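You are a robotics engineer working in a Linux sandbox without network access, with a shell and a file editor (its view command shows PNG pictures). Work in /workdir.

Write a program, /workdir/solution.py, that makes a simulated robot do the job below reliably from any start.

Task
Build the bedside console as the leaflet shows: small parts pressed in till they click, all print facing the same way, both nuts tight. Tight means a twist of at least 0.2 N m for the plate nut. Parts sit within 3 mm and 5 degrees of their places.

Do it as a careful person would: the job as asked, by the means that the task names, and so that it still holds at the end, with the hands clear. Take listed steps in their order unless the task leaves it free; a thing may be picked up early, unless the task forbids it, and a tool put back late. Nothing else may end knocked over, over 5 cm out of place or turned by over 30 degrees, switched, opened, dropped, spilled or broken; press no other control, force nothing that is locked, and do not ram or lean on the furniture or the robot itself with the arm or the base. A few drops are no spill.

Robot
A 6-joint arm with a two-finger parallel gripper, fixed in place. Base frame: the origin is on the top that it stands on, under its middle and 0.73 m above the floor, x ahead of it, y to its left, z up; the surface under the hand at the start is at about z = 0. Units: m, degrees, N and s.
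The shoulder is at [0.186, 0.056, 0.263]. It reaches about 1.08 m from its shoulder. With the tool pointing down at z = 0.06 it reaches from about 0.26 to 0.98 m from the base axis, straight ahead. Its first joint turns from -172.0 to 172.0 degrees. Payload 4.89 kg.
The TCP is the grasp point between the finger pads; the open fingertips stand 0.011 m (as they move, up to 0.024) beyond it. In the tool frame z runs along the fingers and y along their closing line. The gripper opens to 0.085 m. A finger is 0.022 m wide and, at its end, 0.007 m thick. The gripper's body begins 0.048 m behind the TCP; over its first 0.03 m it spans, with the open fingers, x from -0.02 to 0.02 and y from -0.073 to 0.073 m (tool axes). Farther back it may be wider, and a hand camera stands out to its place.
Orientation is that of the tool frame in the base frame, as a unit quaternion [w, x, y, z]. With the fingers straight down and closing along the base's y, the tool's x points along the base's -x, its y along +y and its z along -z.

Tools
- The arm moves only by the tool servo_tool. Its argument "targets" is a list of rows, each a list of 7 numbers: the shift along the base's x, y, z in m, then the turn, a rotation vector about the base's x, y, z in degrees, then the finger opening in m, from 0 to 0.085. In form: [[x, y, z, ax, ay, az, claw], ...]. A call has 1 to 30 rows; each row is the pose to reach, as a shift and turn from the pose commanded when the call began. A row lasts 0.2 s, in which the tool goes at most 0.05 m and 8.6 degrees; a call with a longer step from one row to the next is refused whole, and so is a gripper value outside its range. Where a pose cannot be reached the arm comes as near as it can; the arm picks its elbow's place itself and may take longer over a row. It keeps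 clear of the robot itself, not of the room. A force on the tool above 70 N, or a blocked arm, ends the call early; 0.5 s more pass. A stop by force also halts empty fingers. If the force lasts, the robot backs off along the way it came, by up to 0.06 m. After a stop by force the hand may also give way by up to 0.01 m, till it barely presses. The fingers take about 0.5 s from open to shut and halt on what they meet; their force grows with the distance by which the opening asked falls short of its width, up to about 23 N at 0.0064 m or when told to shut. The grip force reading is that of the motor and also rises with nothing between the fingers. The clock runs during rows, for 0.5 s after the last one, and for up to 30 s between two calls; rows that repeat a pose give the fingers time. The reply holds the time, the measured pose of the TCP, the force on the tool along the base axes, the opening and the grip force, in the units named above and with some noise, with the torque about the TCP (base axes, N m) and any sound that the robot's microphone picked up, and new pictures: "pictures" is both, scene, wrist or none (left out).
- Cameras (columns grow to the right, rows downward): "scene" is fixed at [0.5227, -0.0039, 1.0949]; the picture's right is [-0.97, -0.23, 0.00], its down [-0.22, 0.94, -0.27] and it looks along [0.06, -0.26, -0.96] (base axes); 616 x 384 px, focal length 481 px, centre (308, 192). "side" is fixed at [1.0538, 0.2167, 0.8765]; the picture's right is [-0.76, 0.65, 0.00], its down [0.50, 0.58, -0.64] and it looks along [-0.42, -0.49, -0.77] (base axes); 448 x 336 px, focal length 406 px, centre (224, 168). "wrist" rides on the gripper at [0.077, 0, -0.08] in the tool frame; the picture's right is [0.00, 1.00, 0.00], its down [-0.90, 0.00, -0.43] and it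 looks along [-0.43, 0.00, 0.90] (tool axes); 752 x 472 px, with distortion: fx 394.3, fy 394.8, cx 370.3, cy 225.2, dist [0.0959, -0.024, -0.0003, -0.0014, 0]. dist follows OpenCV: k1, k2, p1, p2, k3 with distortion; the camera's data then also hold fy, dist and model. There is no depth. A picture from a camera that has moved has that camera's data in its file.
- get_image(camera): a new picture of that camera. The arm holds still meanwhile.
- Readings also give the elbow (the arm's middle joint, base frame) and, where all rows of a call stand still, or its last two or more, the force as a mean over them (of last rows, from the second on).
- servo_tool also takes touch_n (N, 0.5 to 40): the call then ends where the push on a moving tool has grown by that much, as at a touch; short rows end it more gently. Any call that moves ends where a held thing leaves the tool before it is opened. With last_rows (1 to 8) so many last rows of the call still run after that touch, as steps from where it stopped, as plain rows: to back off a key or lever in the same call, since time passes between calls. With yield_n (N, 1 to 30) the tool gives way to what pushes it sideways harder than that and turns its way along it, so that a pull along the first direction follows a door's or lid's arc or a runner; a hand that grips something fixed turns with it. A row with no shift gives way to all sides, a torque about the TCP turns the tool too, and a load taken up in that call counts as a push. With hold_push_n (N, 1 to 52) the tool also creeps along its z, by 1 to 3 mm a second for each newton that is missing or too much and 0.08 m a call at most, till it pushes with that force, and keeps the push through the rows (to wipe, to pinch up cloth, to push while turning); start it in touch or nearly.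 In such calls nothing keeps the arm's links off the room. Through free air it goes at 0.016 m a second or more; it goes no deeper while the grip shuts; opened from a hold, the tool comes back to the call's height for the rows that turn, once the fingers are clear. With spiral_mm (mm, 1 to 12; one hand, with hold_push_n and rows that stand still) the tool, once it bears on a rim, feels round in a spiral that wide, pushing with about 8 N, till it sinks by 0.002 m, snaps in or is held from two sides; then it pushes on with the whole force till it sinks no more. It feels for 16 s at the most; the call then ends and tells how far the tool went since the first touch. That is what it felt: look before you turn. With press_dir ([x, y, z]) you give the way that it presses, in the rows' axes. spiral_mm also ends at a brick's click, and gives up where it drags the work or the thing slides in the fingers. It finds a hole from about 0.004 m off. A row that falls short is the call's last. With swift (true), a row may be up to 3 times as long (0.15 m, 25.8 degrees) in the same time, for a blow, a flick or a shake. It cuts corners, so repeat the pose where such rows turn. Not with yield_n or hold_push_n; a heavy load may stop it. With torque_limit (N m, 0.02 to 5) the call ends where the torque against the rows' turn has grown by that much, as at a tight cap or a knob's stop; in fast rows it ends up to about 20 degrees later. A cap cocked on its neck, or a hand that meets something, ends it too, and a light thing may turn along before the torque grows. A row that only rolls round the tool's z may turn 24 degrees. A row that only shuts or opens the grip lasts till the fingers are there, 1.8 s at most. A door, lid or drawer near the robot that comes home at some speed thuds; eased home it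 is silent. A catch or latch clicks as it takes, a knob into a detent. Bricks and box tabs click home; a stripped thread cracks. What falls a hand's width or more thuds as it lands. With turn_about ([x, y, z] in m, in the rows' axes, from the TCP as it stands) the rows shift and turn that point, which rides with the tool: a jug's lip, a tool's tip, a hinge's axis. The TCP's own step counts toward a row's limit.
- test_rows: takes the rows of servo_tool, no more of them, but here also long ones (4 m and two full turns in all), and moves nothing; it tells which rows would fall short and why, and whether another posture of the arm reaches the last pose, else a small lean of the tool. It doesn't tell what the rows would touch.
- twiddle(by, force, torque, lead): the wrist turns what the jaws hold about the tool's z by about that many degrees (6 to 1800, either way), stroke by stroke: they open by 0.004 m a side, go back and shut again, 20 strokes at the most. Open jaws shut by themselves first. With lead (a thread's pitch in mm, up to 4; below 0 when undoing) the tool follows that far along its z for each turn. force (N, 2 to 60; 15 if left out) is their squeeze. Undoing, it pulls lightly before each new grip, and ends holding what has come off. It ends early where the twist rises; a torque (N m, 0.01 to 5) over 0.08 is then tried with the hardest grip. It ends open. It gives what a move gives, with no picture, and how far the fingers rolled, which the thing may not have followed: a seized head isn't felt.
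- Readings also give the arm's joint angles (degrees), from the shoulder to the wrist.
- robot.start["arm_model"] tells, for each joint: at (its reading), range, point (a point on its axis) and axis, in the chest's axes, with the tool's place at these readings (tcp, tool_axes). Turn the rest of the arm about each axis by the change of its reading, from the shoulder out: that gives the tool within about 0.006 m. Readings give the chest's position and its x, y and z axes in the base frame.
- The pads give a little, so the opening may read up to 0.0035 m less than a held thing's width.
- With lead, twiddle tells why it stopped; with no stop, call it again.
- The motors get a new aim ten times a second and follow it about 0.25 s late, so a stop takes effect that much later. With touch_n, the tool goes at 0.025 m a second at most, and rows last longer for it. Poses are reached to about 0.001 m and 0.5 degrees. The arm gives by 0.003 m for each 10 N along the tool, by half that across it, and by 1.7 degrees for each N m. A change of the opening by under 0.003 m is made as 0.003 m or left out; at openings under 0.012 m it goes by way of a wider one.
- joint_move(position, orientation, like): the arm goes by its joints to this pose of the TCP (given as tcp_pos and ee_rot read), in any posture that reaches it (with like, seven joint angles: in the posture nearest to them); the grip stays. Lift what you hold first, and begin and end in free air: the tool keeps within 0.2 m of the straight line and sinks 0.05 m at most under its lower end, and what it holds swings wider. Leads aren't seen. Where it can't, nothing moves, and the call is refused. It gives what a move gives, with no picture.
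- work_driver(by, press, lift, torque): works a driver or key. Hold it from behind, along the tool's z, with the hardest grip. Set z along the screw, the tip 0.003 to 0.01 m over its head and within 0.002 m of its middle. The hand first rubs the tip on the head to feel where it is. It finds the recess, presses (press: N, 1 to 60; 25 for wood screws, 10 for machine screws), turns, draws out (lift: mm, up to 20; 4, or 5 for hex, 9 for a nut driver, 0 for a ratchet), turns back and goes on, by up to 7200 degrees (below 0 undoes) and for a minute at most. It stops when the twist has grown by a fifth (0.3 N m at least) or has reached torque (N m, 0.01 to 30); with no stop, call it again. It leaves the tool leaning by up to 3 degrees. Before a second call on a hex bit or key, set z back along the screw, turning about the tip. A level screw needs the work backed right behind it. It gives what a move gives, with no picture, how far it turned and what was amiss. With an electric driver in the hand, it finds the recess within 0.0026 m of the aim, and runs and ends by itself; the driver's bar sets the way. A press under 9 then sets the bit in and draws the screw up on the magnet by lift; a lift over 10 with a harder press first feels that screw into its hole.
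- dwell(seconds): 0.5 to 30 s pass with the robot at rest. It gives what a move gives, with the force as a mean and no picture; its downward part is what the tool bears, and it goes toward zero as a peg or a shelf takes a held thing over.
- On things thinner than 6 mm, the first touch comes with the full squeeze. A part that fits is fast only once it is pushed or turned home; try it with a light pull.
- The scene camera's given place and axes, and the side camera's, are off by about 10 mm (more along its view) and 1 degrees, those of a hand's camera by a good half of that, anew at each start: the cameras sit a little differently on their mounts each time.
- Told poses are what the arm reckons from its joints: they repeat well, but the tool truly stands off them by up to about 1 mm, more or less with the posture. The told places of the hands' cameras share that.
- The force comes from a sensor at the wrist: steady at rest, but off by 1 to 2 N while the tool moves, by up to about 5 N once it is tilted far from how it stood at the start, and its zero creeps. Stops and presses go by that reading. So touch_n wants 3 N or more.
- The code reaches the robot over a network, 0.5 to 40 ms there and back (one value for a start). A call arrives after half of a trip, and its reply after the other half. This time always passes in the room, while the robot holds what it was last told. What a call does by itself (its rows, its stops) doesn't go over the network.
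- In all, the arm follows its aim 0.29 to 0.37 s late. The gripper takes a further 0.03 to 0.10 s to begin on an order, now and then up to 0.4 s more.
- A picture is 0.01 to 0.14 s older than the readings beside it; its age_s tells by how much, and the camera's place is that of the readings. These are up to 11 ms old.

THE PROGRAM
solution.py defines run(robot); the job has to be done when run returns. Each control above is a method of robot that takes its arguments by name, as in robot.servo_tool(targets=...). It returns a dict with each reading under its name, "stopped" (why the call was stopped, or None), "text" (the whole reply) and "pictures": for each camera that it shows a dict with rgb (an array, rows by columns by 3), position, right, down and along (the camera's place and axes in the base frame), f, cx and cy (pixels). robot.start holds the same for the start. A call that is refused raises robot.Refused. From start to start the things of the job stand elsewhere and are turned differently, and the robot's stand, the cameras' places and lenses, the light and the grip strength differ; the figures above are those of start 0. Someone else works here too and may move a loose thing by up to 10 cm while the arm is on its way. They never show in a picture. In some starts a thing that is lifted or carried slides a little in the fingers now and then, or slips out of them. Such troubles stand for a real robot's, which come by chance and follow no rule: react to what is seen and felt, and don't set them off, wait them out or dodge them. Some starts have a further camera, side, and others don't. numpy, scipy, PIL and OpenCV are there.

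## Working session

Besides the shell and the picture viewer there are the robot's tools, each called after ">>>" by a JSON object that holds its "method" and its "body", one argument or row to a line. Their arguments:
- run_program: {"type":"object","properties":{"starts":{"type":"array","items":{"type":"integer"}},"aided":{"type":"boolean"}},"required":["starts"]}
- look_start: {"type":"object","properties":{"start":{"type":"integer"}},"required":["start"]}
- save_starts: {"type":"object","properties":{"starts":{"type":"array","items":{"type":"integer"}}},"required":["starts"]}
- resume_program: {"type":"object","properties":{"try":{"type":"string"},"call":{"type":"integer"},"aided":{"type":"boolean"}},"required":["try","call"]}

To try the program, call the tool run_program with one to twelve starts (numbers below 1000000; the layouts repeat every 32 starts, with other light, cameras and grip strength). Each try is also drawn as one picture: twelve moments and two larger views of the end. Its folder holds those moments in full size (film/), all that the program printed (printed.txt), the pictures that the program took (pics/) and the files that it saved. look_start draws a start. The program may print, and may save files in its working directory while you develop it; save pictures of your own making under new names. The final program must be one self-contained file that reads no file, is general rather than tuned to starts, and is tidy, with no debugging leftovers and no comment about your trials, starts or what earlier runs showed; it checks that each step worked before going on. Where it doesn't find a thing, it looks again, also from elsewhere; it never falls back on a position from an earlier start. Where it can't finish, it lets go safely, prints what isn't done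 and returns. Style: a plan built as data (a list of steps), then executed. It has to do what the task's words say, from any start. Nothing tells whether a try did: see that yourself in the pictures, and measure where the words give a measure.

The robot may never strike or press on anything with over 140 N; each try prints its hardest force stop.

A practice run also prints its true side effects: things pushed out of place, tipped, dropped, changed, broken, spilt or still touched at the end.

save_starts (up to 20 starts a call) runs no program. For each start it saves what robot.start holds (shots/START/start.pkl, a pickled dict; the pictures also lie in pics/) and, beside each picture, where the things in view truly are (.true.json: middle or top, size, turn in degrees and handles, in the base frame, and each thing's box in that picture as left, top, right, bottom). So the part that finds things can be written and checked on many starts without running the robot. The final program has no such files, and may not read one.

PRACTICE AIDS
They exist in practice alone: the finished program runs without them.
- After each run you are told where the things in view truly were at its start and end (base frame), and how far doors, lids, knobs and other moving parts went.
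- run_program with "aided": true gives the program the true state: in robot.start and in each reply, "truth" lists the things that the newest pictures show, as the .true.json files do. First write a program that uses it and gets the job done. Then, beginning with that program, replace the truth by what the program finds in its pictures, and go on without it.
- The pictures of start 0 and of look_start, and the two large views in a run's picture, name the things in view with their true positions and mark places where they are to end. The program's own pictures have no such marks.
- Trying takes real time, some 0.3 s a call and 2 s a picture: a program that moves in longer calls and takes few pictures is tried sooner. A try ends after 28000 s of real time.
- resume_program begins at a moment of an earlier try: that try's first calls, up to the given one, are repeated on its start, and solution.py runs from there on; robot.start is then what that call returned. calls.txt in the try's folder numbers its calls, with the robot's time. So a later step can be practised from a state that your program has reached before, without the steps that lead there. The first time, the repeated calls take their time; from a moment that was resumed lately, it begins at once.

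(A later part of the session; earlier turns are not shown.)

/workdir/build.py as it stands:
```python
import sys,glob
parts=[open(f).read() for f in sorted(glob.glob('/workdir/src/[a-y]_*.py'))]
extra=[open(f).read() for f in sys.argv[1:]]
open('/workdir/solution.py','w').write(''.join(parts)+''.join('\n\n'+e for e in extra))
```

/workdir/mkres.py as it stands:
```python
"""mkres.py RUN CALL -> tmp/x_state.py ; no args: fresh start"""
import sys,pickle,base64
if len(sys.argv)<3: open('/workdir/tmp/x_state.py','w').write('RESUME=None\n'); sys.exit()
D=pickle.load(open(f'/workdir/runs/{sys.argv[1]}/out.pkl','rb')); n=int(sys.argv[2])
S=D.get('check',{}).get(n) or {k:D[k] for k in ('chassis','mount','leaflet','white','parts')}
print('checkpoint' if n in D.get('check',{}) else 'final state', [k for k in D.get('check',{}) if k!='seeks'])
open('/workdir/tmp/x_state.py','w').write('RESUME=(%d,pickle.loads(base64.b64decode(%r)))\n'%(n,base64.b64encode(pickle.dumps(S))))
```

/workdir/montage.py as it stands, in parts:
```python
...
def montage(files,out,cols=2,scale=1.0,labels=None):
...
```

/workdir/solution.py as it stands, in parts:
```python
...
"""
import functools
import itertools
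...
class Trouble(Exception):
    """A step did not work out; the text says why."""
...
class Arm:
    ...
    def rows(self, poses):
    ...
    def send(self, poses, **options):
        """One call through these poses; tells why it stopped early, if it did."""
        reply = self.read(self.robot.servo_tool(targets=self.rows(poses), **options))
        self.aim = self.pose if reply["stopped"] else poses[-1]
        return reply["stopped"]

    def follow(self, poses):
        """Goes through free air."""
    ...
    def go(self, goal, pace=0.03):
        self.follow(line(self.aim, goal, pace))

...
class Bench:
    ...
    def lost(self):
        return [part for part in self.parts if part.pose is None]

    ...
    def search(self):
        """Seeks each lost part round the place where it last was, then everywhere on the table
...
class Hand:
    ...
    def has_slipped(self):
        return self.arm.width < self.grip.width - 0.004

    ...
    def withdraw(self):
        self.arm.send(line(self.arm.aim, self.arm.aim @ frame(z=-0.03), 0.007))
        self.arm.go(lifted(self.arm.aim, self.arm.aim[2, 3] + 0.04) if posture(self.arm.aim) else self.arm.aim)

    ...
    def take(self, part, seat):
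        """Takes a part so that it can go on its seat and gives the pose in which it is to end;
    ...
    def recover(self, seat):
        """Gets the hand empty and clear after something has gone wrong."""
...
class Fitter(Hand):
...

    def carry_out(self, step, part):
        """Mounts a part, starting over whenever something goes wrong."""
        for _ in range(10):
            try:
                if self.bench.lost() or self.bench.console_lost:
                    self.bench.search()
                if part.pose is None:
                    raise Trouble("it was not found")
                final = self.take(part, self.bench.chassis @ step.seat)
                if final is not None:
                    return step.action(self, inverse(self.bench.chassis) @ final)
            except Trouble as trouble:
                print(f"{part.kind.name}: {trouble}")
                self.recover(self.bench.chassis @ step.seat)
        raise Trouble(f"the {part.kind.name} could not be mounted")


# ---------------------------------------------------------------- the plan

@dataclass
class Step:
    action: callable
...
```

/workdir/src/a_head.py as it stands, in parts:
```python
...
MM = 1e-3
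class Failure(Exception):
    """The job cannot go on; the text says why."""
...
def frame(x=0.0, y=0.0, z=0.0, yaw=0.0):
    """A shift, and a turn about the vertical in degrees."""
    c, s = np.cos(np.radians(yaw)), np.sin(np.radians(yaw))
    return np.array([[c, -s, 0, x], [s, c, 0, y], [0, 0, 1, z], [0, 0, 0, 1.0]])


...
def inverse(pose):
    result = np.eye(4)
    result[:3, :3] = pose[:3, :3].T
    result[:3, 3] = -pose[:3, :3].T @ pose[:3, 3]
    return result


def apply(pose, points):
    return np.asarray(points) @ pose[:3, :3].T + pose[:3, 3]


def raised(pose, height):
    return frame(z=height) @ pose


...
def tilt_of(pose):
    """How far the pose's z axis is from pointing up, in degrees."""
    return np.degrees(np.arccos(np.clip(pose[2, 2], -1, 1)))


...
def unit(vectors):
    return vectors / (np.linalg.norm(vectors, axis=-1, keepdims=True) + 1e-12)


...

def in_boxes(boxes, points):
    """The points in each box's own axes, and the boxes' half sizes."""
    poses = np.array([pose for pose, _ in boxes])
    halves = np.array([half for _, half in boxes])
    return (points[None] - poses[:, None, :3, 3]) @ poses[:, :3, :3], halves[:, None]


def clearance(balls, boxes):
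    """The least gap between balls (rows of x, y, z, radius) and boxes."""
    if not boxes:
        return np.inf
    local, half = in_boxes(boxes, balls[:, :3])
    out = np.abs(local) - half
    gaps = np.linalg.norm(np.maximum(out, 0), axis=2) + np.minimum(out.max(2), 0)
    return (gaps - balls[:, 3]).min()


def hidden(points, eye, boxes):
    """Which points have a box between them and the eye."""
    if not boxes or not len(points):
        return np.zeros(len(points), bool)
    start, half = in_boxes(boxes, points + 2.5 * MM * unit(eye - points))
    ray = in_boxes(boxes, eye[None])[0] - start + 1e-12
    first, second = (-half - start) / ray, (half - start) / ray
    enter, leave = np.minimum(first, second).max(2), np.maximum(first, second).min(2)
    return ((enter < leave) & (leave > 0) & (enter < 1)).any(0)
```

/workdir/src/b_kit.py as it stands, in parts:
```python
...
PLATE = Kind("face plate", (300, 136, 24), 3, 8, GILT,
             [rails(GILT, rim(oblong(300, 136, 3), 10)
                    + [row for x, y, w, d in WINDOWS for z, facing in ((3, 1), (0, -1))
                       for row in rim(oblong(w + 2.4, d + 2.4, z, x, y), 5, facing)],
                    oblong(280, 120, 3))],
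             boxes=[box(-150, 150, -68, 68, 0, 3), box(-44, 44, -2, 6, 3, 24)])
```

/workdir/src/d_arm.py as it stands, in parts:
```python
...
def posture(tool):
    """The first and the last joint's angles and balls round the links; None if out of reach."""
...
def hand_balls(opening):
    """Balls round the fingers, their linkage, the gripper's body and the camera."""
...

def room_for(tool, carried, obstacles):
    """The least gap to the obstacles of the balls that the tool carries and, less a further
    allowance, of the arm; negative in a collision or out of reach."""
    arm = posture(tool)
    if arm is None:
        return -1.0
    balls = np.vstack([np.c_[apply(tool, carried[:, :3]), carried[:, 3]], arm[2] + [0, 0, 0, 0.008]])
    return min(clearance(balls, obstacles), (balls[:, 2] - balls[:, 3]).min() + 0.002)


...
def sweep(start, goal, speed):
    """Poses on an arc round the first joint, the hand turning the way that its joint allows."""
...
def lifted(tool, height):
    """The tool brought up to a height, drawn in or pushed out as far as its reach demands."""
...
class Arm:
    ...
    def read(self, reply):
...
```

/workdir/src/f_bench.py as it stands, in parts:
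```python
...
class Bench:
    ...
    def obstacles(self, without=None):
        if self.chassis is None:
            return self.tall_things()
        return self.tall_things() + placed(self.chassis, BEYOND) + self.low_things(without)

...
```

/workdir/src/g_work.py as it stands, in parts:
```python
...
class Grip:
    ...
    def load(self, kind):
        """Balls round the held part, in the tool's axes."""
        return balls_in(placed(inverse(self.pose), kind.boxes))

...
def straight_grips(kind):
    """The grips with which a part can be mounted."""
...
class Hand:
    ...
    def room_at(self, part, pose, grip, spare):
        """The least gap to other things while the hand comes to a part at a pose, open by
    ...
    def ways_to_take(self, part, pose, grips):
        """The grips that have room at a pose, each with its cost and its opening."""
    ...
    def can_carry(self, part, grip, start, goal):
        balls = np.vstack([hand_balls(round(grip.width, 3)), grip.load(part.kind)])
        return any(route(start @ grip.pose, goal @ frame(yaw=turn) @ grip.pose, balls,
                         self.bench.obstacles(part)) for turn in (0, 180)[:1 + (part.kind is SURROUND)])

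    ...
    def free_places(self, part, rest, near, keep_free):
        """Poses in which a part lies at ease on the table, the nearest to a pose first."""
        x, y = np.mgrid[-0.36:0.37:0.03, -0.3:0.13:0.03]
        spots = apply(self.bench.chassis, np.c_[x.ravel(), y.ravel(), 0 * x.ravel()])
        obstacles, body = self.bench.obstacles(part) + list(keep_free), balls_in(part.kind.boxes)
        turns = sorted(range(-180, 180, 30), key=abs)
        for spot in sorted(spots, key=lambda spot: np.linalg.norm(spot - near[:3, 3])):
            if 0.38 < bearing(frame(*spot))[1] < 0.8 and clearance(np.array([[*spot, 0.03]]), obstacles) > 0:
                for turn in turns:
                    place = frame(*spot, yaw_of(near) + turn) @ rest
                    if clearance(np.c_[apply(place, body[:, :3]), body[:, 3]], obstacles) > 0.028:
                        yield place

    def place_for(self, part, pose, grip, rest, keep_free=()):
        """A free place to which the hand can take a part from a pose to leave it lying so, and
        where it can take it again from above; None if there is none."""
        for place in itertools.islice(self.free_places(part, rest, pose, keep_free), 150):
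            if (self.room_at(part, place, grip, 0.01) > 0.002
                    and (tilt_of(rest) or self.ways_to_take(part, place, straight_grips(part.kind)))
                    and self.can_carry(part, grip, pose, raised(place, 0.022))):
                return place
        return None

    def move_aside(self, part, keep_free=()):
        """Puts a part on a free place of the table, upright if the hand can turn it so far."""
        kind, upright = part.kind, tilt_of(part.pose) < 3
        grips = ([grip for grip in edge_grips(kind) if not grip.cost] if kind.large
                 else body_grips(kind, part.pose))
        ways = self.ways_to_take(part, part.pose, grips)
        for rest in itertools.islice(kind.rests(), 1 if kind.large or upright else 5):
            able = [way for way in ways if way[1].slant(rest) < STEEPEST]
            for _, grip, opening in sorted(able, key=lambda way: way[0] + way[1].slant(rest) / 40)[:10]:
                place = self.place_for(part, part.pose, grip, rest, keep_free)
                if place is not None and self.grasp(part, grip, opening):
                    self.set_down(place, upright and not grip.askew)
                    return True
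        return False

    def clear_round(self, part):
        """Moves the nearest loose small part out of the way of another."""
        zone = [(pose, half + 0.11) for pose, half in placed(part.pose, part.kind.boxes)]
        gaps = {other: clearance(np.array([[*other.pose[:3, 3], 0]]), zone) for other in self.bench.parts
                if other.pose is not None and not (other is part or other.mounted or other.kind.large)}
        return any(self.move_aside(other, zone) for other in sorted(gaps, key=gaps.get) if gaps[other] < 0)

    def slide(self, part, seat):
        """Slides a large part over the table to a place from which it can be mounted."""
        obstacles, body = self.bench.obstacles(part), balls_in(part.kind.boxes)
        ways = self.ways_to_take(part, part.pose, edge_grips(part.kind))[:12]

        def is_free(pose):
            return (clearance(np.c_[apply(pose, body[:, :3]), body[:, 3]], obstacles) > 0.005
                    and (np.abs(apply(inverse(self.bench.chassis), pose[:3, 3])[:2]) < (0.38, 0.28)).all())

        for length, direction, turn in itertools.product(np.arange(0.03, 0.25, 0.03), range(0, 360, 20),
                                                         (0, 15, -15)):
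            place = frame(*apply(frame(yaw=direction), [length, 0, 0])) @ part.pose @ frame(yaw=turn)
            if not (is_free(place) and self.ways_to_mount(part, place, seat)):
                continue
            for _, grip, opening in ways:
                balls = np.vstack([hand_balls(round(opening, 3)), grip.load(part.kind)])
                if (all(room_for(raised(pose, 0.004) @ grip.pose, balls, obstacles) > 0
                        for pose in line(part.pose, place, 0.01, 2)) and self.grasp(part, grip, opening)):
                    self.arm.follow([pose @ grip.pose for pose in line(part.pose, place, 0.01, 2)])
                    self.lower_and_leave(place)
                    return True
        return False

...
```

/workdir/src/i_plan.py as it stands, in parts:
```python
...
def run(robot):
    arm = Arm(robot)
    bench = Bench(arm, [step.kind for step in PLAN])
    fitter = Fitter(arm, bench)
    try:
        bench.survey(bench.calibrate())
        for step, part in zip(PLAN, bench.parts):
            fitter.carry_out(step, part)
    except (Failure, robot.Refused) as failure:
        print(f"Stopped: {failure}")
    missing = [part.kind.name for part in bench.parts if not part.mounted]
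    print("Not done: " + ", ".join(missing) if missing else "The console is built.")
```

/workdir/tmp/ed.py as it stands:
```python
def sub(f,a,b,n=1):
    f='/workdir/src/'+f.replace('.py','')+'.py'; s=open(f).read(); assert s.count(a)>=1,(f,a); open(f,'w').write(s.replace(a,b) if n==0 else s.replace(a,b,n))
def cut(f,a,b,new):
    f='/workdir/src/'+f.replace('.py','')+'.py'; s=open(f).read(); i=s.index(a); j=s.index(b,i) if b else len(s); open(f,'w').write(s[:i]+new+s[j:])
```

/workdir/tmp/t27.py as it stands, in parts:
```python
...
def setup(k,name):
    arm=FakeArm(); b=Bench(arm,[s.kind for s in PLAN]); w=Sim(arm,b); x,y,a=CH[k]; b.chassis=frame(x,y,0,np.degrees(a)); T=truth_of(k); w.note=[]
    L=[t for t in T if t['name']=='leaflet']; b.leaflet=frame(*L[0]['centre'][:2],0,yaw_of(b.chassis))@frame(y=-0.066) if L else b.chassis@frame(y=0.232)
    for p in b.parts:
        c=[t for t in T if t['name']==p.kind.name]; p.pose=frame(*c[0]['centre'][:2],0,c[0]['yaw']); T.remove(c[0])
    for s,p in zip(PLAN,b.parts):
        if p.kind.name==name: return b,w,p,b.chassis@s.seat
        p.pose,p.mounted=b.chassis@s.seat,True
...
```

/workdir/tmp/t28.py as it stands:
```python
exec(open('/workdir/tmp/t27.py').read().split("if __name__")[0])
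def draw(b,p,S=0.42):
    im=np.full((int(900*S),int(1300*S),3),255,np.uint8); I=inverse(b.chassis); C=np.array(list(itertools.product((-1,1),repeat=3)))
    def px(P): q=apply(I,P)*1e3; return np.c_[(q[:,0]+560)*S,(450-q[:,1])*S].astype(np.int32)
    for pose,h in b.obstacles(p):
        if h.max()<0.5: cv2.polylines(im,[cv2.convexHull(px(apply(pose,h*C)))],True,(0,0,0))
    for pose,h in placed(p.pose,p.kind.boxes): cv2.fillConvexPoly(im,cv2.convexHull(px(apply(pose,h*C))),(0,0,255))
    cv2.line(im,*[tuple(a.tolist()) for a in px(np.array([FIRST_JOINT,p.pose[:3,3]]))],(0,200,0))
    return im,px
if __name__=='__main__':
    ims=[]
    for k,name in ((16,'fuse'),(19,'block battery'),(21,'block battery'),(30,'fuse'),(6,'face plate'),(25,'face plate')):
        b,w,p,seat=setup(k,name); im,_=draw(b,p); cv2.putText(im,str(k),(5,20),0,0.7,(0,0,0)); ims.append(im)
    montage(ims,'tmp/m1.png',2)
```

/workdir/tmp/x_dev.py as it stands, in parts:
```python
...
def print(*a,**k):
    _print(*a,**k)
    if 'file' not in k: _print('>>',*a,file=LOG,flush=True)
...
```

```bash
cd /workdir; cat > tmp/t33.py <<'E'
exec(open('/workdir/tmp/t28.py').read().split("if __name__=='__main__':\n    ims")[0])
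b,w,p,seat=setup(6,'face plate'); w.clear_round(p); ob=b.obstacles(p); I=inverse(b.chassis); p0=p.pose; ims=[]
for dx,dy,turn in ((0.03,0.14,15),(-0.015,0.11,15),(0.03,0.14,-15),(0.03,0.14,30)):
    place=b.chassis@frame(dx,dy)@I@p0@frame(yaw=turn); p.pose=place; ims.append(draw(b,p,0.4)[0])
    for c,g,o in w.ways_to_take(p,place,straight_grips(PLATE)):
        balls=np.vstack([hand_balls(0.008),g.load(PLATE)]); s=place@g.pose; goal=raised(seat,0.05)@g.pose
        print(dx,dy,turn,'roll',round(posture(s)[1]),posture(goal) and round(posture(goal)[1]),'up',[round(room_for(raised(s,z),balls,ob)*1e3) for z in np.arange(0,0.2,0.02)])
        for h in (0.13,0.16,0.2):
            a,c=lifted(s,h),lifted(goal,h)
            if c is not None: print('  ',h,[round(room_for(q,balls,ob)*1e3) for q in sweep(a,c,1)])
montage(ims,'tmp/m1.png',2)
E
python3 tmp/t33.py
```

```text
0.03 0.14 15 roll -17 128 up [-1, 13, 8, -9, -9, -8, 11, 32, 39, 39]
   0.13 [-5, -9, 14, 33, 34, 34, 34, 34, 34, 35, 34, 34, 34, 34, 35]
   0.16 [19, 19, 25, 46, 47, 50, 56, 64, 64, 64, 64, 64, 64, 64, 64]
   0.2 [48, 56, 62, 64, 64, 68, 74, 83, 95, 94, 92, 91, 91, 91, 93]
0.03 0.14 15 roll 163 -52 up [-1, 13, 8, -9, -9, -8, 11, 32, 39, 39]
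   0.13 [-7, -10, -6, -11, -5, 4, 15, 27, 41, 44, 40, 37, 36, 34, 34, 34, 34, 35, 34, 34, 34, 35, 35, 34, 34, 34, 34, 34, 34, 34, 34, 34, 34, 34, 34, 35, 35]
   0.16 [19, 19, 19, 19, 19, 21, 26, 35, 47, 61, 69, 67, 65, 64, 64, 64, 64, 60, 57, 57, 60, 64, 64, 64, 64, 64, 64, 64, 64, 64, 64, 64, 64, 64, 64, 64, 64]
   0.2 [43, 47, 50, 53, 56, 59, 62, 66, 69, 71, 74, 77, 80, 82, 85, 87, 82, 77, 75, 75, 77, 81, 88, 94, 93, 93, 92, 92, 91, 91, 91, 91, 91, 91, 91, 92, 93]
-0.015 0.11 15 roll -10 128 up [-1, 9, 8, -11, -25, -8, 11, 32, 52, 59]
   0.13 [-11, 17, 37, 37, 34, 34, 34, 35, 35, 34, 35, 34, 35, 34, 35]
   0.16 [19, 27, 50, 67, 64, 64, 64, 64, 64, 64, 64, 64, 64, 64, 64]
   0.2 [59, 62, 76, 84, 89, 91, 96, 102, 98, 95, 93, 92, 92, 92, 93]
-0.015 0.11 15 roll 170 -52 up [-1, 9, 8, -11, -25, -8, 11, 32, 52, 59]
   0.13 [-11, -11, -11, -6, -4, -8, -6, -2, 13, 28, 37, 35, 34, 35, 35, 34, 34, 34, 34, 35, 34, 34, 34, 34, 34, 35, 35, 34, 34, 34, 34, 34, 34, 34, 34, 35, 35]
   0.16 [19, 19, 19, 19, 19, 19, 19, 19, 25, 36, 50, 64, 64, 64, 64, 64, 64, 64, 64, 64, 64, 64, 64, 64, 64, 64, 64, 64, 64, 64, 64, 64, 64, 64, 64, 64, 64]
   0.2 [59, 59, 59, 59, 59, 59, 59, 59, 61, 67, 76, 86, 91, 93, 94, 96, 99, 98, 95, 95, 96, 99, 97, 96, 95, 94, 93, 93, 93, 92, 92, 92, 92, 92, 92, 92, 93]
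0.03 0.14 -15 roll 13 128 up [-1, 13, 8, -11, -15, -8, 11, 32, 39, 39]
   0.13 [21, 37, 37, 37, 34, 34, 34, 34, 34, 35, 35]
   0.16 [30, 52, 53, 58, 64, 64, 64, 64, 64, 64, 64]
   0.2 [51, 62, 69, 75, 85, 97, 94, 92, 91, 91, 93]
0.03 0.14 -15 roll -167 -52 up [-1, 13, 8, -11, -15, -8, 11, 32, 39, 39]
   0.13 [21, 37, 37, 37, 34, 34, 34, 34, 34, 35, 35]
   0.16 [30, 52, 53, 58, 64, 64, 64, 64, 64, 64, 64]
   0.2 [51, 62, 69, 75, 85, 97, 94, 92, 91, 91, 93]
0.03 0.14 30 roll -32 128 up [-1, 13, 8, -11, -12, -8, 11, 32, 38, 38]
   0.13 [-6, -3, 0, -4, 28, 37, 36, 35, 34, 34, 34, 34, 35, 34, 34, 34, 34, 35]
   0.16 [19, 19, 19, 19, 36, 50, 50, 52, 57, 64, 64, 64, 64, 64, 64, 64, 64, 64]
   0.2 [47, 54, 59, 59, 67, 68, 67, 70, 75, 82, 92, 94, 92, 91, 91, 91, 91, 93]
0.03 0.14 30 roll 148 -52 up [-1, 13, 8, -11, -12, -8, 11, 32, 38, 38]
   0.13 [-11, -11, -5, 5, 16, 29, 44, 44, 40, 37, 37, 36, 35, 34, 35, 34, 35, 34, 35, 34, 34, 34, 34, 34, 34, 34, 34, 34, 34, 34, 34, 34, 34, 34, 35]
   0.16 [19, 19, 19, 21, 27, 37, 49, 64, 69, 67, 66, 65, 65, 64, 62, 57, 55, 55, 58, 62, 64, 64, 64, 64, 64, 64, 64, 64, 64, 64, 64, 64, 64, 64, 64]
   0.2 [43, 47, 51, 54, 57, 60, 64, 67, 70, 73, 76, 79, 82, 84, 80, 75, 73, 73, 75, 80, 87, 94, 92, 91, 92, 92, 91, 91, 91, 91, 91, 91, 91, 92, 93]
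```

View /workdir/tmp/m1.png

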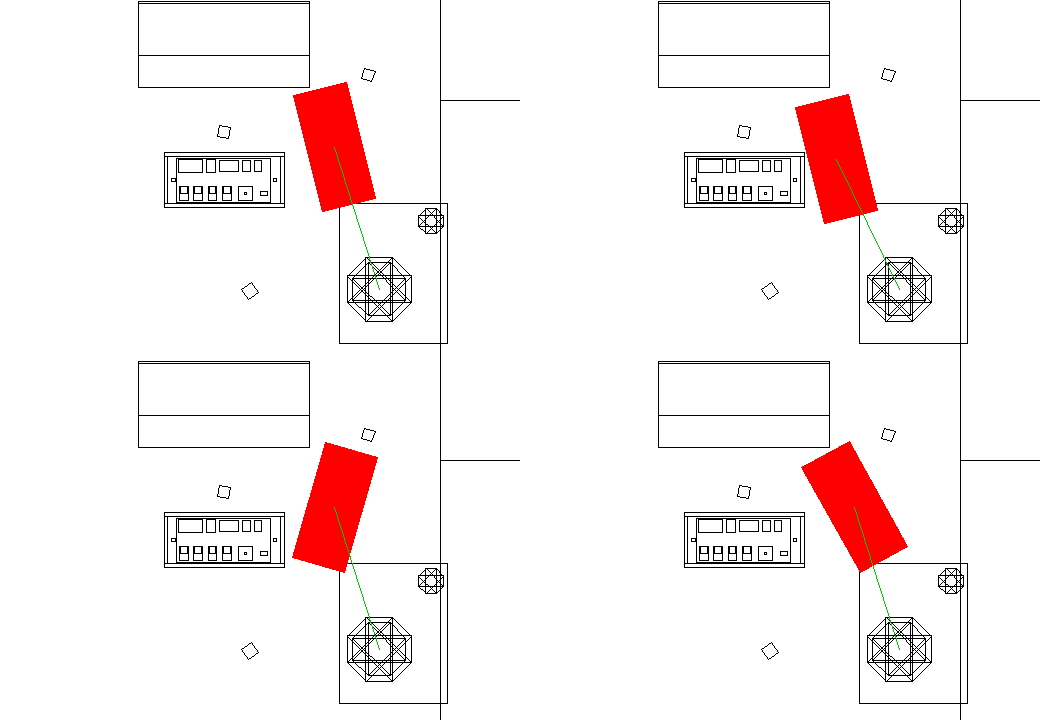

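```bash
cd /workdir; cat > tmp/e1.py <<'E'
exec(open('/workdir/tmp/ed.py').read())
sub('g_work','zone = [(pose, half + 0.11) for','margin = 0.2 if part.kind.large else 0.11\n        zone = [(pose, half + margin) for')
sub('g_work','''            return (clearance(np.c_[apply(pose, body[:, :3]), body[:, 3]], obstacles) > 0.005
                    and (np.abs(apply(inverse(self.bench.chassis), pose[:3, 3])[:2]) < (0.38, 0.28)).all())
''','''            return ((np.abs(apply(inverse(self.bench.chassis), pose[:3, 3])[:2]) < (0.38, 0.28)).all()
                    and all(clearance(balls_at(raised(pose, z), body), obstacles) > 0.005 for z in (0, 0.07)))
''')
sub('g_work','np.arange(0.03, 0.25, 0.03), range(0, 360, 20),','np.arange(0.03, 0.25, 0.02), range(0, 360, 10),')
sub('g_work','clearance(np.c_[apply(place, body[:, :3]), body[:, 3]], obstacles)','clearance(balls_at(place, body), obstacles)')
sub('d_arm','np.vstack([np.c_[apply(tool, carried[:, :3]), carried[:, 3]], arm[2]','np.vstack([balls_at(tool, carried), arm[2]')
sub('d_arm','def room_for(','''def balls_at(pose, balls):
    return np.c_[apply(pose, balls[:, :3]), balls[:, 3]]


def room_for(''')
E
python3 tmp/e1.py; (timeout 500 python3 tmp/t26.py 6 10 12 18 20 26 > tmp/o1.txt 2>&1 &); timeout 500 python3 tmp/t26.py 11 15 31 25 2 9 27 > tmp/o2.txt 2>&1; sleep 30; cat tmp/o1.txt tmp/o2.txt
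```

```text
11 4s use12/16; und15/16,slid30
15 9s ule0/16; tch0/16; ate15/16,slid49; cap24/16
31 10s lay0/16; tch0/10; ate15/16,slid29,ate0/6; nut24/16; nut12/16
25 4s ate0/6
2 6s ery12/16; nut24/16
9 6s ery24/16; nut24/16
27 4s 
```

```bash
cd /workdir; sleep 45; cat tmp/o1.txt; ps aux | grep t26 | head -3
```

```text
6 118s nut12/16,ate0/16,slid169 73s; nut12/16 42s
agent     4319  0.0  0.0   7696  3264 ?        S    10:07   0:00 timeout 500 python3 tmp/t26.py 6 10 12 18 20 26
agent     4346  0.0  0.0   4320  2656 ?        S    10:09   0:00 grep t26
```

```bash
cd /workdir; sleep 20; cat tmp/o1.txt; timeout 400 python3 -m cProfile -s cumtime tmp/t26.py 6 2>&1 | head -32 | cut -c1-130
```

```text
6 118s nut12/16,ate0/16,slid169 73s; nut12/16 42s
10 6s use24/16; ery36/16; ule24/16; tch24/16
12 7s lay0/10; ate0/16,slid30; nut24/16
18 9s und15/16,slid70; ate0/16,slid30; nut12/16; nut24/16
20 6s use36/16; ery24/16; lay0/6; und0/16,slid30
6 142s nut12/16,ate0/16,slid169 89s; nut12/16 49s
         49952644 function calls (49932234 primitive calls) in 142.901 seconds

   Ordered by: cumulative time

   ncalls  tottime  percall  cumtime  percall filename:lineno(function)
    394/1    0.008    0.000  142.907  142.907 {built-in method builtins.exec}
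        1    0.001    0.001  142.907  142.907 t26.py:1(<module>)
       19    0.001    0.000  142.016    7.475 g_work.py:273(take)
        3    0.001    0.000  134.607   44.869 g_work.py:227(move_aside)
        6    0.020    0.003  130.426   21.738 g_work.py:217(place_for)
    83043    2.681    0.000  116.217    0.001 d_arm.py:85(room_for)
 6354/616    0.044    0.000  105.633    0.171 {built-in method builtins.any}
      560    0.148    0.000  103.514    0.185 d_arm.py:141(route)
      541    0.007    0.000  103.481    0.191 g_work.py:115(can_carry)
     1082    0.019    0.000  103.165    0.095 g_work.py:117(<genexpr>)
    88400   11.758    0.000   81.765    0.001 a_head.py:114(clearance)
    49732    0.114    0.000   74.600    0.002 d_arm.py:151(<genexpr>)
  1026151   48.336    0.000   48.336    0.000 {method 'reduce' of 'numpy.ufunc' objects}
   112730    8.766    0.000   41.560    0.000 d_arm.py:27(posture)
    89263    0.095    0.000   33.551    0.000 {method 'max' of 'numpy.ndarray' objects}
    89263    0.051    0.000   33.455    0.000 _methods.py:41(_amax)
     9055    0.101    0.000   33.349    0.004 g_work.py:90(room_at)
      564    0.091    0.000   28.259    0.050 g_work.py:101(ways_to_take)
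   225605    5.780    0.000   19.725    0.000 _linalg.py:2623(norm)
    88400   15.139    0.000   17.378    0.000 a_head.py:107(in_boxes)
    23160    0.082    0.000   17.314    0.001 g_work.py:98(<genexpr>)
   569608    6.976    0.000   12.068    0.000 function_base.py:26(linspace)
   654426    8.009    0.000   10.924    0.000 _index_tricks_impl.py:344(__getitem__)
     4260    0.009    0.000    9.282    0.002 {built-in method builtins.all}
     5761    0.430    0.000    9.279    0.002 d_arm.py:119(sweep)
     6928    0.021    0.000    7.590    0.001 d_arm.py:154(<genexpr>)
```

```bash
cd /workdir; grep -n "in_boxes" src/*.py; cat > tmp/e1.py <<'E'
exec(open('/workdir/tmp/ed.py').read())
cut('a_head','def in_boxes','\n\n# ---' if False else None,'''def in_boxes(boxes, points):
    """The points in each box's own axes, by box, axis and point, and the boxes' half sizes."""
    poses = np.array([pose for pose, _ in boxes])
    halves = np.array([half for _, half in boxes])
    return poses[:, :3, :3].transpose(0, 2, 1) @ (points.T - poses[:, :3, 3:]), halves[..., None]


def clearance(balls, boxes):
    """The least gap between balls (rows of x, y, z, radius) and boxes."""
    if not boxes:
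        return np.inf
    local, half = in_boxes(boxes, balls[:, :3])
    out = np.abs(local) - half
    gaps = np.linalg.norm(np.maximum(out, 0), axis=1) + np.minimum(out.max(1), 0)
    return (gaps - balls[:, 3]).min()


def hidden(points, eye, boxes):
    """Which points have a box between them and the eye."""
    if not boxes or not len(points):
        return np.zeros(len(points), bool)
    start, half = in_boxes(boxes, points + 2.5 * MM * unit(eye - points))
    ray = in_boxes(boxes, eye[None])[0] - start + 1e-12
    first, second = (-half - start) / ray, (half - start) / ray
    enter, leave = np.minimum(first, second).max(1), np.maximum(first, second).min(1)
    return ((enter < leave) & (leave > 0) & (enter < 1)).any(0)
''')
cut('g_work','        for place in itertools.islice(self.free_places','\n    def move_aside','''        places = (place for place in itertools.islice(self.free_places(part, rest, pose, keep_free), 150)
                  if self.room_at(part, place, grip, 0.01) > 0.002
                  and (tilt_of(rest) or self.ways_to_take(part, place, straight_grips(part.kind))))
        return next((place for place in itertools.islice(places, 12)
                     if self.can_carry(part, grip, pose, raised(place, 0.022))), None)
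''')
E
python3 tmp/e1.py; timeout 400 python3 tmp/t26.py 6 26
```

```text
src/a_head.py:107:def in_boxes(boxes, points):
src/a_head.py:118:    local, half = in_boxes(boxes, balls[:, :3])
src/a_head.py:128:    start, half = in_boxes(boxes, points + 2.5 * MM * unit(eye - points))
src/a_head.py:129:    ray = in_boxes(boxes, eye[None])[0] - start + 1e-12
6 13s nut12/16,ate0/16,slid169 5s; nut24/16 7s
26 3s ule12/16; ate15/16,slid49
```

```bash
cd /workdir; cat > tmp/e1.py <<'E'
exec(open('/workdir/tmp/ed.py').read())
cut('h_mount','    def carry_out',None,'''    def carry_out(self, step, part):
        """Mounts a part, starting over whenever something goes wrong."""
        troubled = False
        for _ in range(12):
            try:
                if troubled:
                    self.recover()
                troubled = False
                if self.bench.lost() or self.bench.console_lost:
                    self.bench.search()
                if part.pose is None:
                    raise Trouble("it was not found")
                final = self.take(part, self.bench.chassis @ step.seat)
                if final is not None:
                    return step.action(self, inverse(self.bench.chassis) @ final)
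            except Trouble as trouble:
                print(f"{part.kind.name}: {trouble}")
                self.bench.console_lost |= bool(self.held) and not self.has_slipped()
                troubled = True
        raise Failure(f"the {part.kind.name} could not be mounted")
''')
sub('d_arm','''        reply = self.read(self.robot.servo_tool(targets=self.rows(poses), **options))
''','''        try:
            reply = self.read(self.robot.servo_tool(targets=self.rows(poses), **options))
        except self.robot.Refused as refusal:
            raise Trouble(f"a move was refused: {refusal}") from refusal
''')
cut('i_plan','    except (Failure, robot.Refused)',None,'''    except (Failure, robot.Refused) as failure:
        print(f"Stopped: {failure}")
    for _ in range(3):
        with contextlib.suppress(Trouble):
            fitter.recover()
            arm.go(lifted(arm.aim, 0.16) or arm.aim)
            break
    missing = [part.kind.name for part in bench.parts if not part.mounted]
    print("Not done: " + ", ".join(missing) if missing else "The console is built.")
''')
sub('i_plan','''            arm.go(lifted(arm.aim, 0.16) or arm.aim)
''','''            fitter.withdraw()
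''')
sub('a_head','import functools','import contextlib\nimport functools')
E
python3 tmp/e1.py; python3 mkres.py; python3 build.py tmp/x_dev.py tmp/x_state.py; python3 -c "import ast;ast.parse(open('solution.py').read())"
```

```text
(no output)
```

>>> {"method": "run_program", "body": {
  "starts": [6,11,15,18],
  "aided": true
}}

```text
start 6: the program ran to its end; ended at 1523 s after 836 calls; force stops 0; side effects: con nut1 is still touched; picture: runs/020_start6/film.png
truly, at the start (base frame, m): teak surround middle [0.696, -0.308, 0.013], turned -85.0 degrees; face plate middle [0.201, -0.215, 0.012], turned -91.0 degrees; block battery middle [0.843, -0.337, 0.009], turned -108.0 degrees; relay middle [0.48, -0.432, 0.012], turned -37.0 degrees; relay middle [0.27, -0.401, 0.012], turned 168.0 degrees; fuse middle [0.841, -0.104, 0.012], turned 119.0 degrees; clock module middle [0.558, -0.433, 0.018], turned 30.0 degrees; charging module middle [0.339, -0.393, 0.018], turned 100.0 degrees; dimmer module middle [0.485, -0.163, 0.022], turned -93.0 degrees; white switch middle [0.482, -0.021, 0.019], turned 14.0 degrees; blue switch middle [0.679, -0.028, 0.019], turned -90.0 degrees; red switch middle [0.537, -0.072, 0.019], turned 111.0 degrees; green switch middle [0.836, -0.186, 0.019], turned 129.0 degrees; dimmer cap middle [0.383, 0.004, 0.009], turned -54.0 degrees; plate nut middle [0.14, -0.402, 0.01], turned -162.0 degrees; plate nut middle [0.087, -0.535, 0.01], turned 73.0 degrees
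truly, at the end (base frame, m): teak surround middle [0.453, -0.28, 0.041], turned 180.0 degrees; face plate middle [0.451, -0.28, 0.066], turned 180.0 degrees; block battery middle [0.442, -0.315, 0.035], turned 179.0 degrees; relay middle [0.398, -0.314, 0.035], turned 0.0 degrees; relay middle [0.369, -0.314, 0.032], turned 180.0 degrees; fuse middle [0.354, -0.246, 0.03], turned 0.0 degrees; clock module middle [0.536, -0.315, 0.053], turned 180.0 degrees; charging module middle [0.485, -0.315, 0.048], turned -180.0 degrees; dimmer module middle [0.399, -0.246, 0.045], turned 180.0 degrees; white switch middle [0.554, -0.247, 0.055], turned 180.0 degrees; blue switch middle [0.518, -0.247, 0.052], turned 180.0 degrees; red switch middle [0.482, -0.247, 0.049], turned -180.0 degrees; green switch middle [0.446, -0.247, 0.046], turned -180.0 degrees; dimmer cap middle [0.397, -0.246, 0.065], turned -100.0 degrees; plate nut middle [0.511, -0.4, 0.01], turned 169.0 degrees; plate nut middle [0.578, -0.28, 0.077], turned 75.0 degrees
relay: stopped in row 4: the held thing left the tool; the commanded pose is now the measured one
white switch: the fingers did not close on it as they should
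face plate: stopped in row 5: the held thing left the tool; the commanded pose is now the measured one
plate nut: stopped in row 8: the held thing left the tool; the commanded pose is now the measured one
plate nut: stopped in row 6: the held thing left the tool; the commanded pose is now the measured one
plate nut: the nut is not on its stud
plate nut: stopped in row 3: the held thing left the tool; the commanded pose is now the measured one
plate nut: stopped in row 7: the held thing left the tool; the commanded pose is now the measured one
plate nut: stopped in row 9: the held thing left the tool; the commanded pose is now the measured one
plate nut: the fingers met something on their way down
plate nut: stopped in row 2: the held thing left the tool; the commanded pose is now the measured one
plate nut: stopped in row 7: the held thing left the tool; the commanded pose is now the measured one
plate nut: the fingers met something on their way down
plate nut: the console is not where it was
Traceback (most recent call last):
  File "solution.py", line 2033, in run
    if not part.mounted: w.carry_out(step,part)
                         ~~~~~~~~~~~^^^^^^^^^^^
  File "solution.py", line 1999, in g
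    r=f(*a,**k)
  File "solution.py", line 1900, in carry_out
    raise Failure(f"the {part.kind.name} could not be mounted")
<run_path>.Failure: the plate nut could not be mounted

calls 836 1522.9 1243

start 11: the program ran to its end; ended at 1445 s after 769 calls; force stops 1, the hardest at 70 N; side effects: con white is still touched; picture: runs/020_start11/film.png
truly, at the start (base frame, m): teak surround middle [0.977, -0.342, 0.013], turned -96.0 degrees; face plate middle [0.438, -0.335, 0.012], turned -90.0 degrees; block battery middle [0.868, -0.007, 0.009], turned -40.0 degrees; relay middle [0.826, -0.495, 0.012], turned -143.0 degrees; relay middle [0.551, -0.449, 0.012], turned -85.0 degrees; fuse middle [1.002, -0.138, 0.012], turned 84.0 degrees; clock module middle [0.752, -0.465, 0.018], turned 135.0 degrees; charging module middle [0.597, -0.492, 0.018], turned -102.0 degrees; dimmer module middle [0.72, -0.129, 0.022], turned -36.0 degrees; white switch middle [0.614, -0.198, 0.019], turned 29.0 degrees; blue switch middle [0.736, -0.019, 0.019], turned -18.0 degrees; red switch middle [0.6, -0.028, 0.019], turned -6.0 degrees; green switch middle [0.549, -0.138, 0.019], turned 149.0 degrees; dimmer cap middle [0.821, -0.205, 0.009], turned 49.0 degrees; plate nut middle [0.252, -0.466, 0.01], turned 90.0 degrees; plate nut middle [0.311, -0.308, 0.01], turned 144.0 degrees
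truly, at the end (base frame, m): teak surround middle [0.708, -0.326, 0.029], turned 2.0 degrees; face plate middle [0.708, -0.326, 0.054], turned -178.0 degrees; block battery middle [0.697, -0.361, 0.025], turned -177.0 degrees; relay middle [0.624, -0.364, 0.028], turned -177.0 degrees; relay middle [0.653, -0.363, 0.028], turned 2.0 degrees; clock module middle [0.792, -0.358, 0.034], turned -178.0 degrees; charging module middle [0.741, -0.36, 0.034], turned -178.0 degrees; dimmer module middle [0.652, -0.295, 0.038], turned -87.0 degrees; white switch middle [0.807, -0.289, 0.036], turned -178.0 degrees; blue switch middle [0.771, -0.29, 0.035], turned -178.0 degrees; red switch middle [0.735, -0.292, 0.035], turned -178.0 degrees; green switch middle [0.699, -0.293, 0.035], turned -178.0 degrees; dimmer cap middle [0.652, -0.295, 0.059], turned 55.0 degrees; plate nut middle [0.834, -0.321, 0.055], turned 0.0 degrees; console chassis middle [0.707, -0.326, 0.028], turned -178.0 degrees; leaflet middle [0.7, -0.629, 0.133], turned 180.0 degrees
plate nut: the nut is not on its stud
plate nut: stopped in row 4: the held thing left the tool; the commanded pose is now the measured one
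plate nut: stopped in row 5: the held thing left the tool; the commanded pose is now the measured one
plate nut: stopped in row 5: the held thing left the tool; the commanded pose is now the measured one
plate nut: stopped in row 5: the held thing left the tool; the commanded pose is now the measured one
plate nut: stopped in row 5: the held thing left the tool; the commanded pose is now the measured one
plate nut: stopped in row 4: the held thing left the tool; the commanded pose is now the measured one
plate nut: stopped in row 5: the held thing left the tool; the commanded pose is now the measured one
plate nut: stopped in row 5: the held thing left the tool; the commanded pose is now the measured one
plate nut: stopped in row 5: the held thing left the tool; the commanded pose is now the measured one
plate nut: the fingers met something on their way down
plate nut: the fingers met something on their way down
Traceback (most recent call last):
  File "solution.py", line 2033, in run
    if not part.mounted: w.carry_out(step,part)
                         ~~~~~~~~~~~^^^^^^^^^^^
  File "solution.py", line 1999, in g
    r=f(*a,**k)
  File "solution.py", line 1900, in carry_out
    raise Failure(f"the {part.kind.name} could not be mounted")
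<run_path>.Failure: the plate nut could not be mounted

calls 769 1444.8 1187

start 15: the program ran to its end; ended at 883 s after 497 calls; force stops 0; side effects: none; picture: runs/020_start15/film.png
truly, at the start (base frame, m): teak surround middle [0.652, 0.331, 0.013], turned -41.0 degrees; face plate middle [0.288, -0.037, 0.012], turned -49.0 degrees; block battery middle [0.813, 0.437, 0.009], turned -40.0 degrees; relay middle [0.531, -0.017, 0.012], turned 130.0 degrees; relay middle [0.507, 0.032, 0.012], turned -59.0 degrees; fuse middle [0.874, 0.336, 0.012], turned -8.0 degrees; clock module middle [0.587, 0.091, 0.018], turned -51.0 degrees; charging module middle [0.496, -0.231, 0.018], turned -22.0 degrees; dimmer module middle [0.315, 0.358, 0.022], turned 98.0 degrees; white switch middle [0.308, 0.189, 0.019], turned -127.0 degrees; blue switch middle [0.546, 0.574, 0.019], turned 126.0 degrees; red switch middle [0.465, 0.292, 0.019], turned -152.0 degrees; green switch middle [0.389, 0.252, 0.019], turned 154.0 degrees; dimmer cap middle [0.146, 0.181, 0.009], turned -136.0 degrees; plate nut middle [0.33, -0.261, 0.01], turned -81.0 degrees; plate nut middle [0.218, -0.241, 0.01], turned -68.0 degrees
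truly, at the end (base frame, m): teak surround middle [0.48, 0.156, 0.029], turned -135.0 degrees; face plate middle [0.479, 0.156, 0.054], turned -135.0 degrees; block battery middle [0.496, 0.122, 0.025], turned -135.0 degrees; relay middle [0.465, 0.091, 0.028], turned -135.0 degrees; relay middle [0.444, 0.071, 0.028], turned -136.0 degrees; fuse middle [0.386, 0.109, 0.027], turned 45.0 degrees; clock module middle [0.564, 0.189, 0.034], turned -136.0 degrees; charging module middle [0.527, 0.153, 0.034], turned -134.0 degrees; dimmer module middle [0.418, 0.141, 0.038], turned 45.0 degrees; white switch middle [0.529, 0.25, 0.035], turned -135.0 degrees; blue switch middle [0.503, 0.225, 0.035], turned -135.0 degrees; red switch middle [0.477, 0.199, 0.035], turned -135.0 degrees; green switch middle [0.452, 0.174, 0.035], turned -135.0 degrees; dimmer cap middle [0.418, 0.141, 0.059], turned 175.0 degrees; plate nut middle [0.39, 0.066, 0.055], turned -16.0 degrees; plate nut middle [0.57, 0.245, 0.055], turned 162.0 degrees
DONE
calls 497 882.8 823

start 18: the program ran to its end; ended at 1101 s after 647 calls; force stops 0; side effects: none; picture: runs/020_start18/film.png
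truly, at the start (base frame, m): teak surround middle [0.922, -0.558, 0.013], turned -95.0 degrees; face plate middle [0.229, -0.347, 0.012], turned -87.0 degrees; block battery middle [0.729, -0.346, 0.009], turned -123.0 degrees; relay middle [0.498, -0.49, 0.012], turned -22.0 degrees; relay middle [0.574, -0.451, 0.012], turned 110.0 degrees; fuse middle [0.874, -0.28, 0.012], turned 149.0 degrees; clock module middle [0.76, -0.503, 0.018], turned -2.0 degrees; charging module middle [0.439, -0.109, 0.018], turned -112.0 degrees; dimmer module middle [0.752, -0.245, 0.022], turned -165.0 degrees; white switch middle [0.72, -0.171, 0.019], turned -119.0 degrees; blue switch middle [0.787, -0.45, 0.019], turned 51.0 degrees; red switch middle [0.601, -0.164, 0.019], turned 155.0 degrees; green switch middle [0.389, -0.202, 0.019], turned 9.0 degrees; dimmer cap middle [0.582, -0.081, 0.009], turned -68.0 degrees; plate nut middle [0.318, -0.077, 0.01], turned -138.0 degrees; plate nut middle [0.076, -0.474, 0.01], turned 73.0 degrees
truly, at the end (base frame, m): teak surround middle [0.55, -0.331, 0.029], turned 0.0 degrees; face plate middle [0.549, -0.331, 0.054], turned 180.0 degrees; block battery middle [0.538, -0.366, 0.025], turned -180.0 degrees; relay middle [0.494, -0.366, 0.028], turned 0.0 degrees; relay middle [0.465, -0.366, 0.028], turned -180.0 degrees; fuse middle [0.45, -0.298, 0.027], turned -180.0 degrees; clock module middle [0.633, -0.367, 0.034], turned -180.0 degrees; charging module middle [0.582, -0.367, 0.034], turned -180.0 degrees; dimmer module middle [0.496, -0.298, 0.038], turned -180.0 degrees; white switch middle [0.651, -0.299, 0.035], turned -180.0 degrees; blue switch middle [0.615, -0.299, 0.035], turned 180.0 degrees; red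 switch middle [0.579, -0.298, 0.035], turned -179.0 degrees; green switch middle [0.543, -0.298, 0.035], turned 180.0 degrees; dimmer cap middle [0.496, -0.298, 0.059], turned -113.0 degrees; plate nut middle [0.677, -0.332, 0.055], turned -137.0 degrees; plate nut middle [0.076, -0.474, 0.01], turned 73.0 degrees
red switch: stopped in row 5: the held thing left the tool; the commanded pose is now the measured one
plate nut: the nut is not on its stud
plate nut: the console is not where it was
plate nut: stopped in row 5: the held thing left the tool; the commanded pose is now the measured one
plate nut: the console was not found again
plate nut: the console was not found again
plate nut: the console was not found again
plate nut: the console was not found again
plate nut: the console was not found again
plate nut: the console was not found again
plate nut: the console was not found again
plate nut: the console was not found again
plate nut: the console was not found again
Traceback (most recent call last):
  File "solution.py", line 2033, in run
    if not part.mounted: w.carry_out(step,part)
                         ~~~~~~~~~~~^^^^^^^^^^^
  File "solution.py", line 1999, in g
    r=f(*a,**k)
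  File "solution.py", line 1900, in carry_out
    raise Failure(f"the {part.kind.name} could not be mounted")
<run_path>.Failure: the plate nut could not be mounted

calls 647 1100.7 888
```

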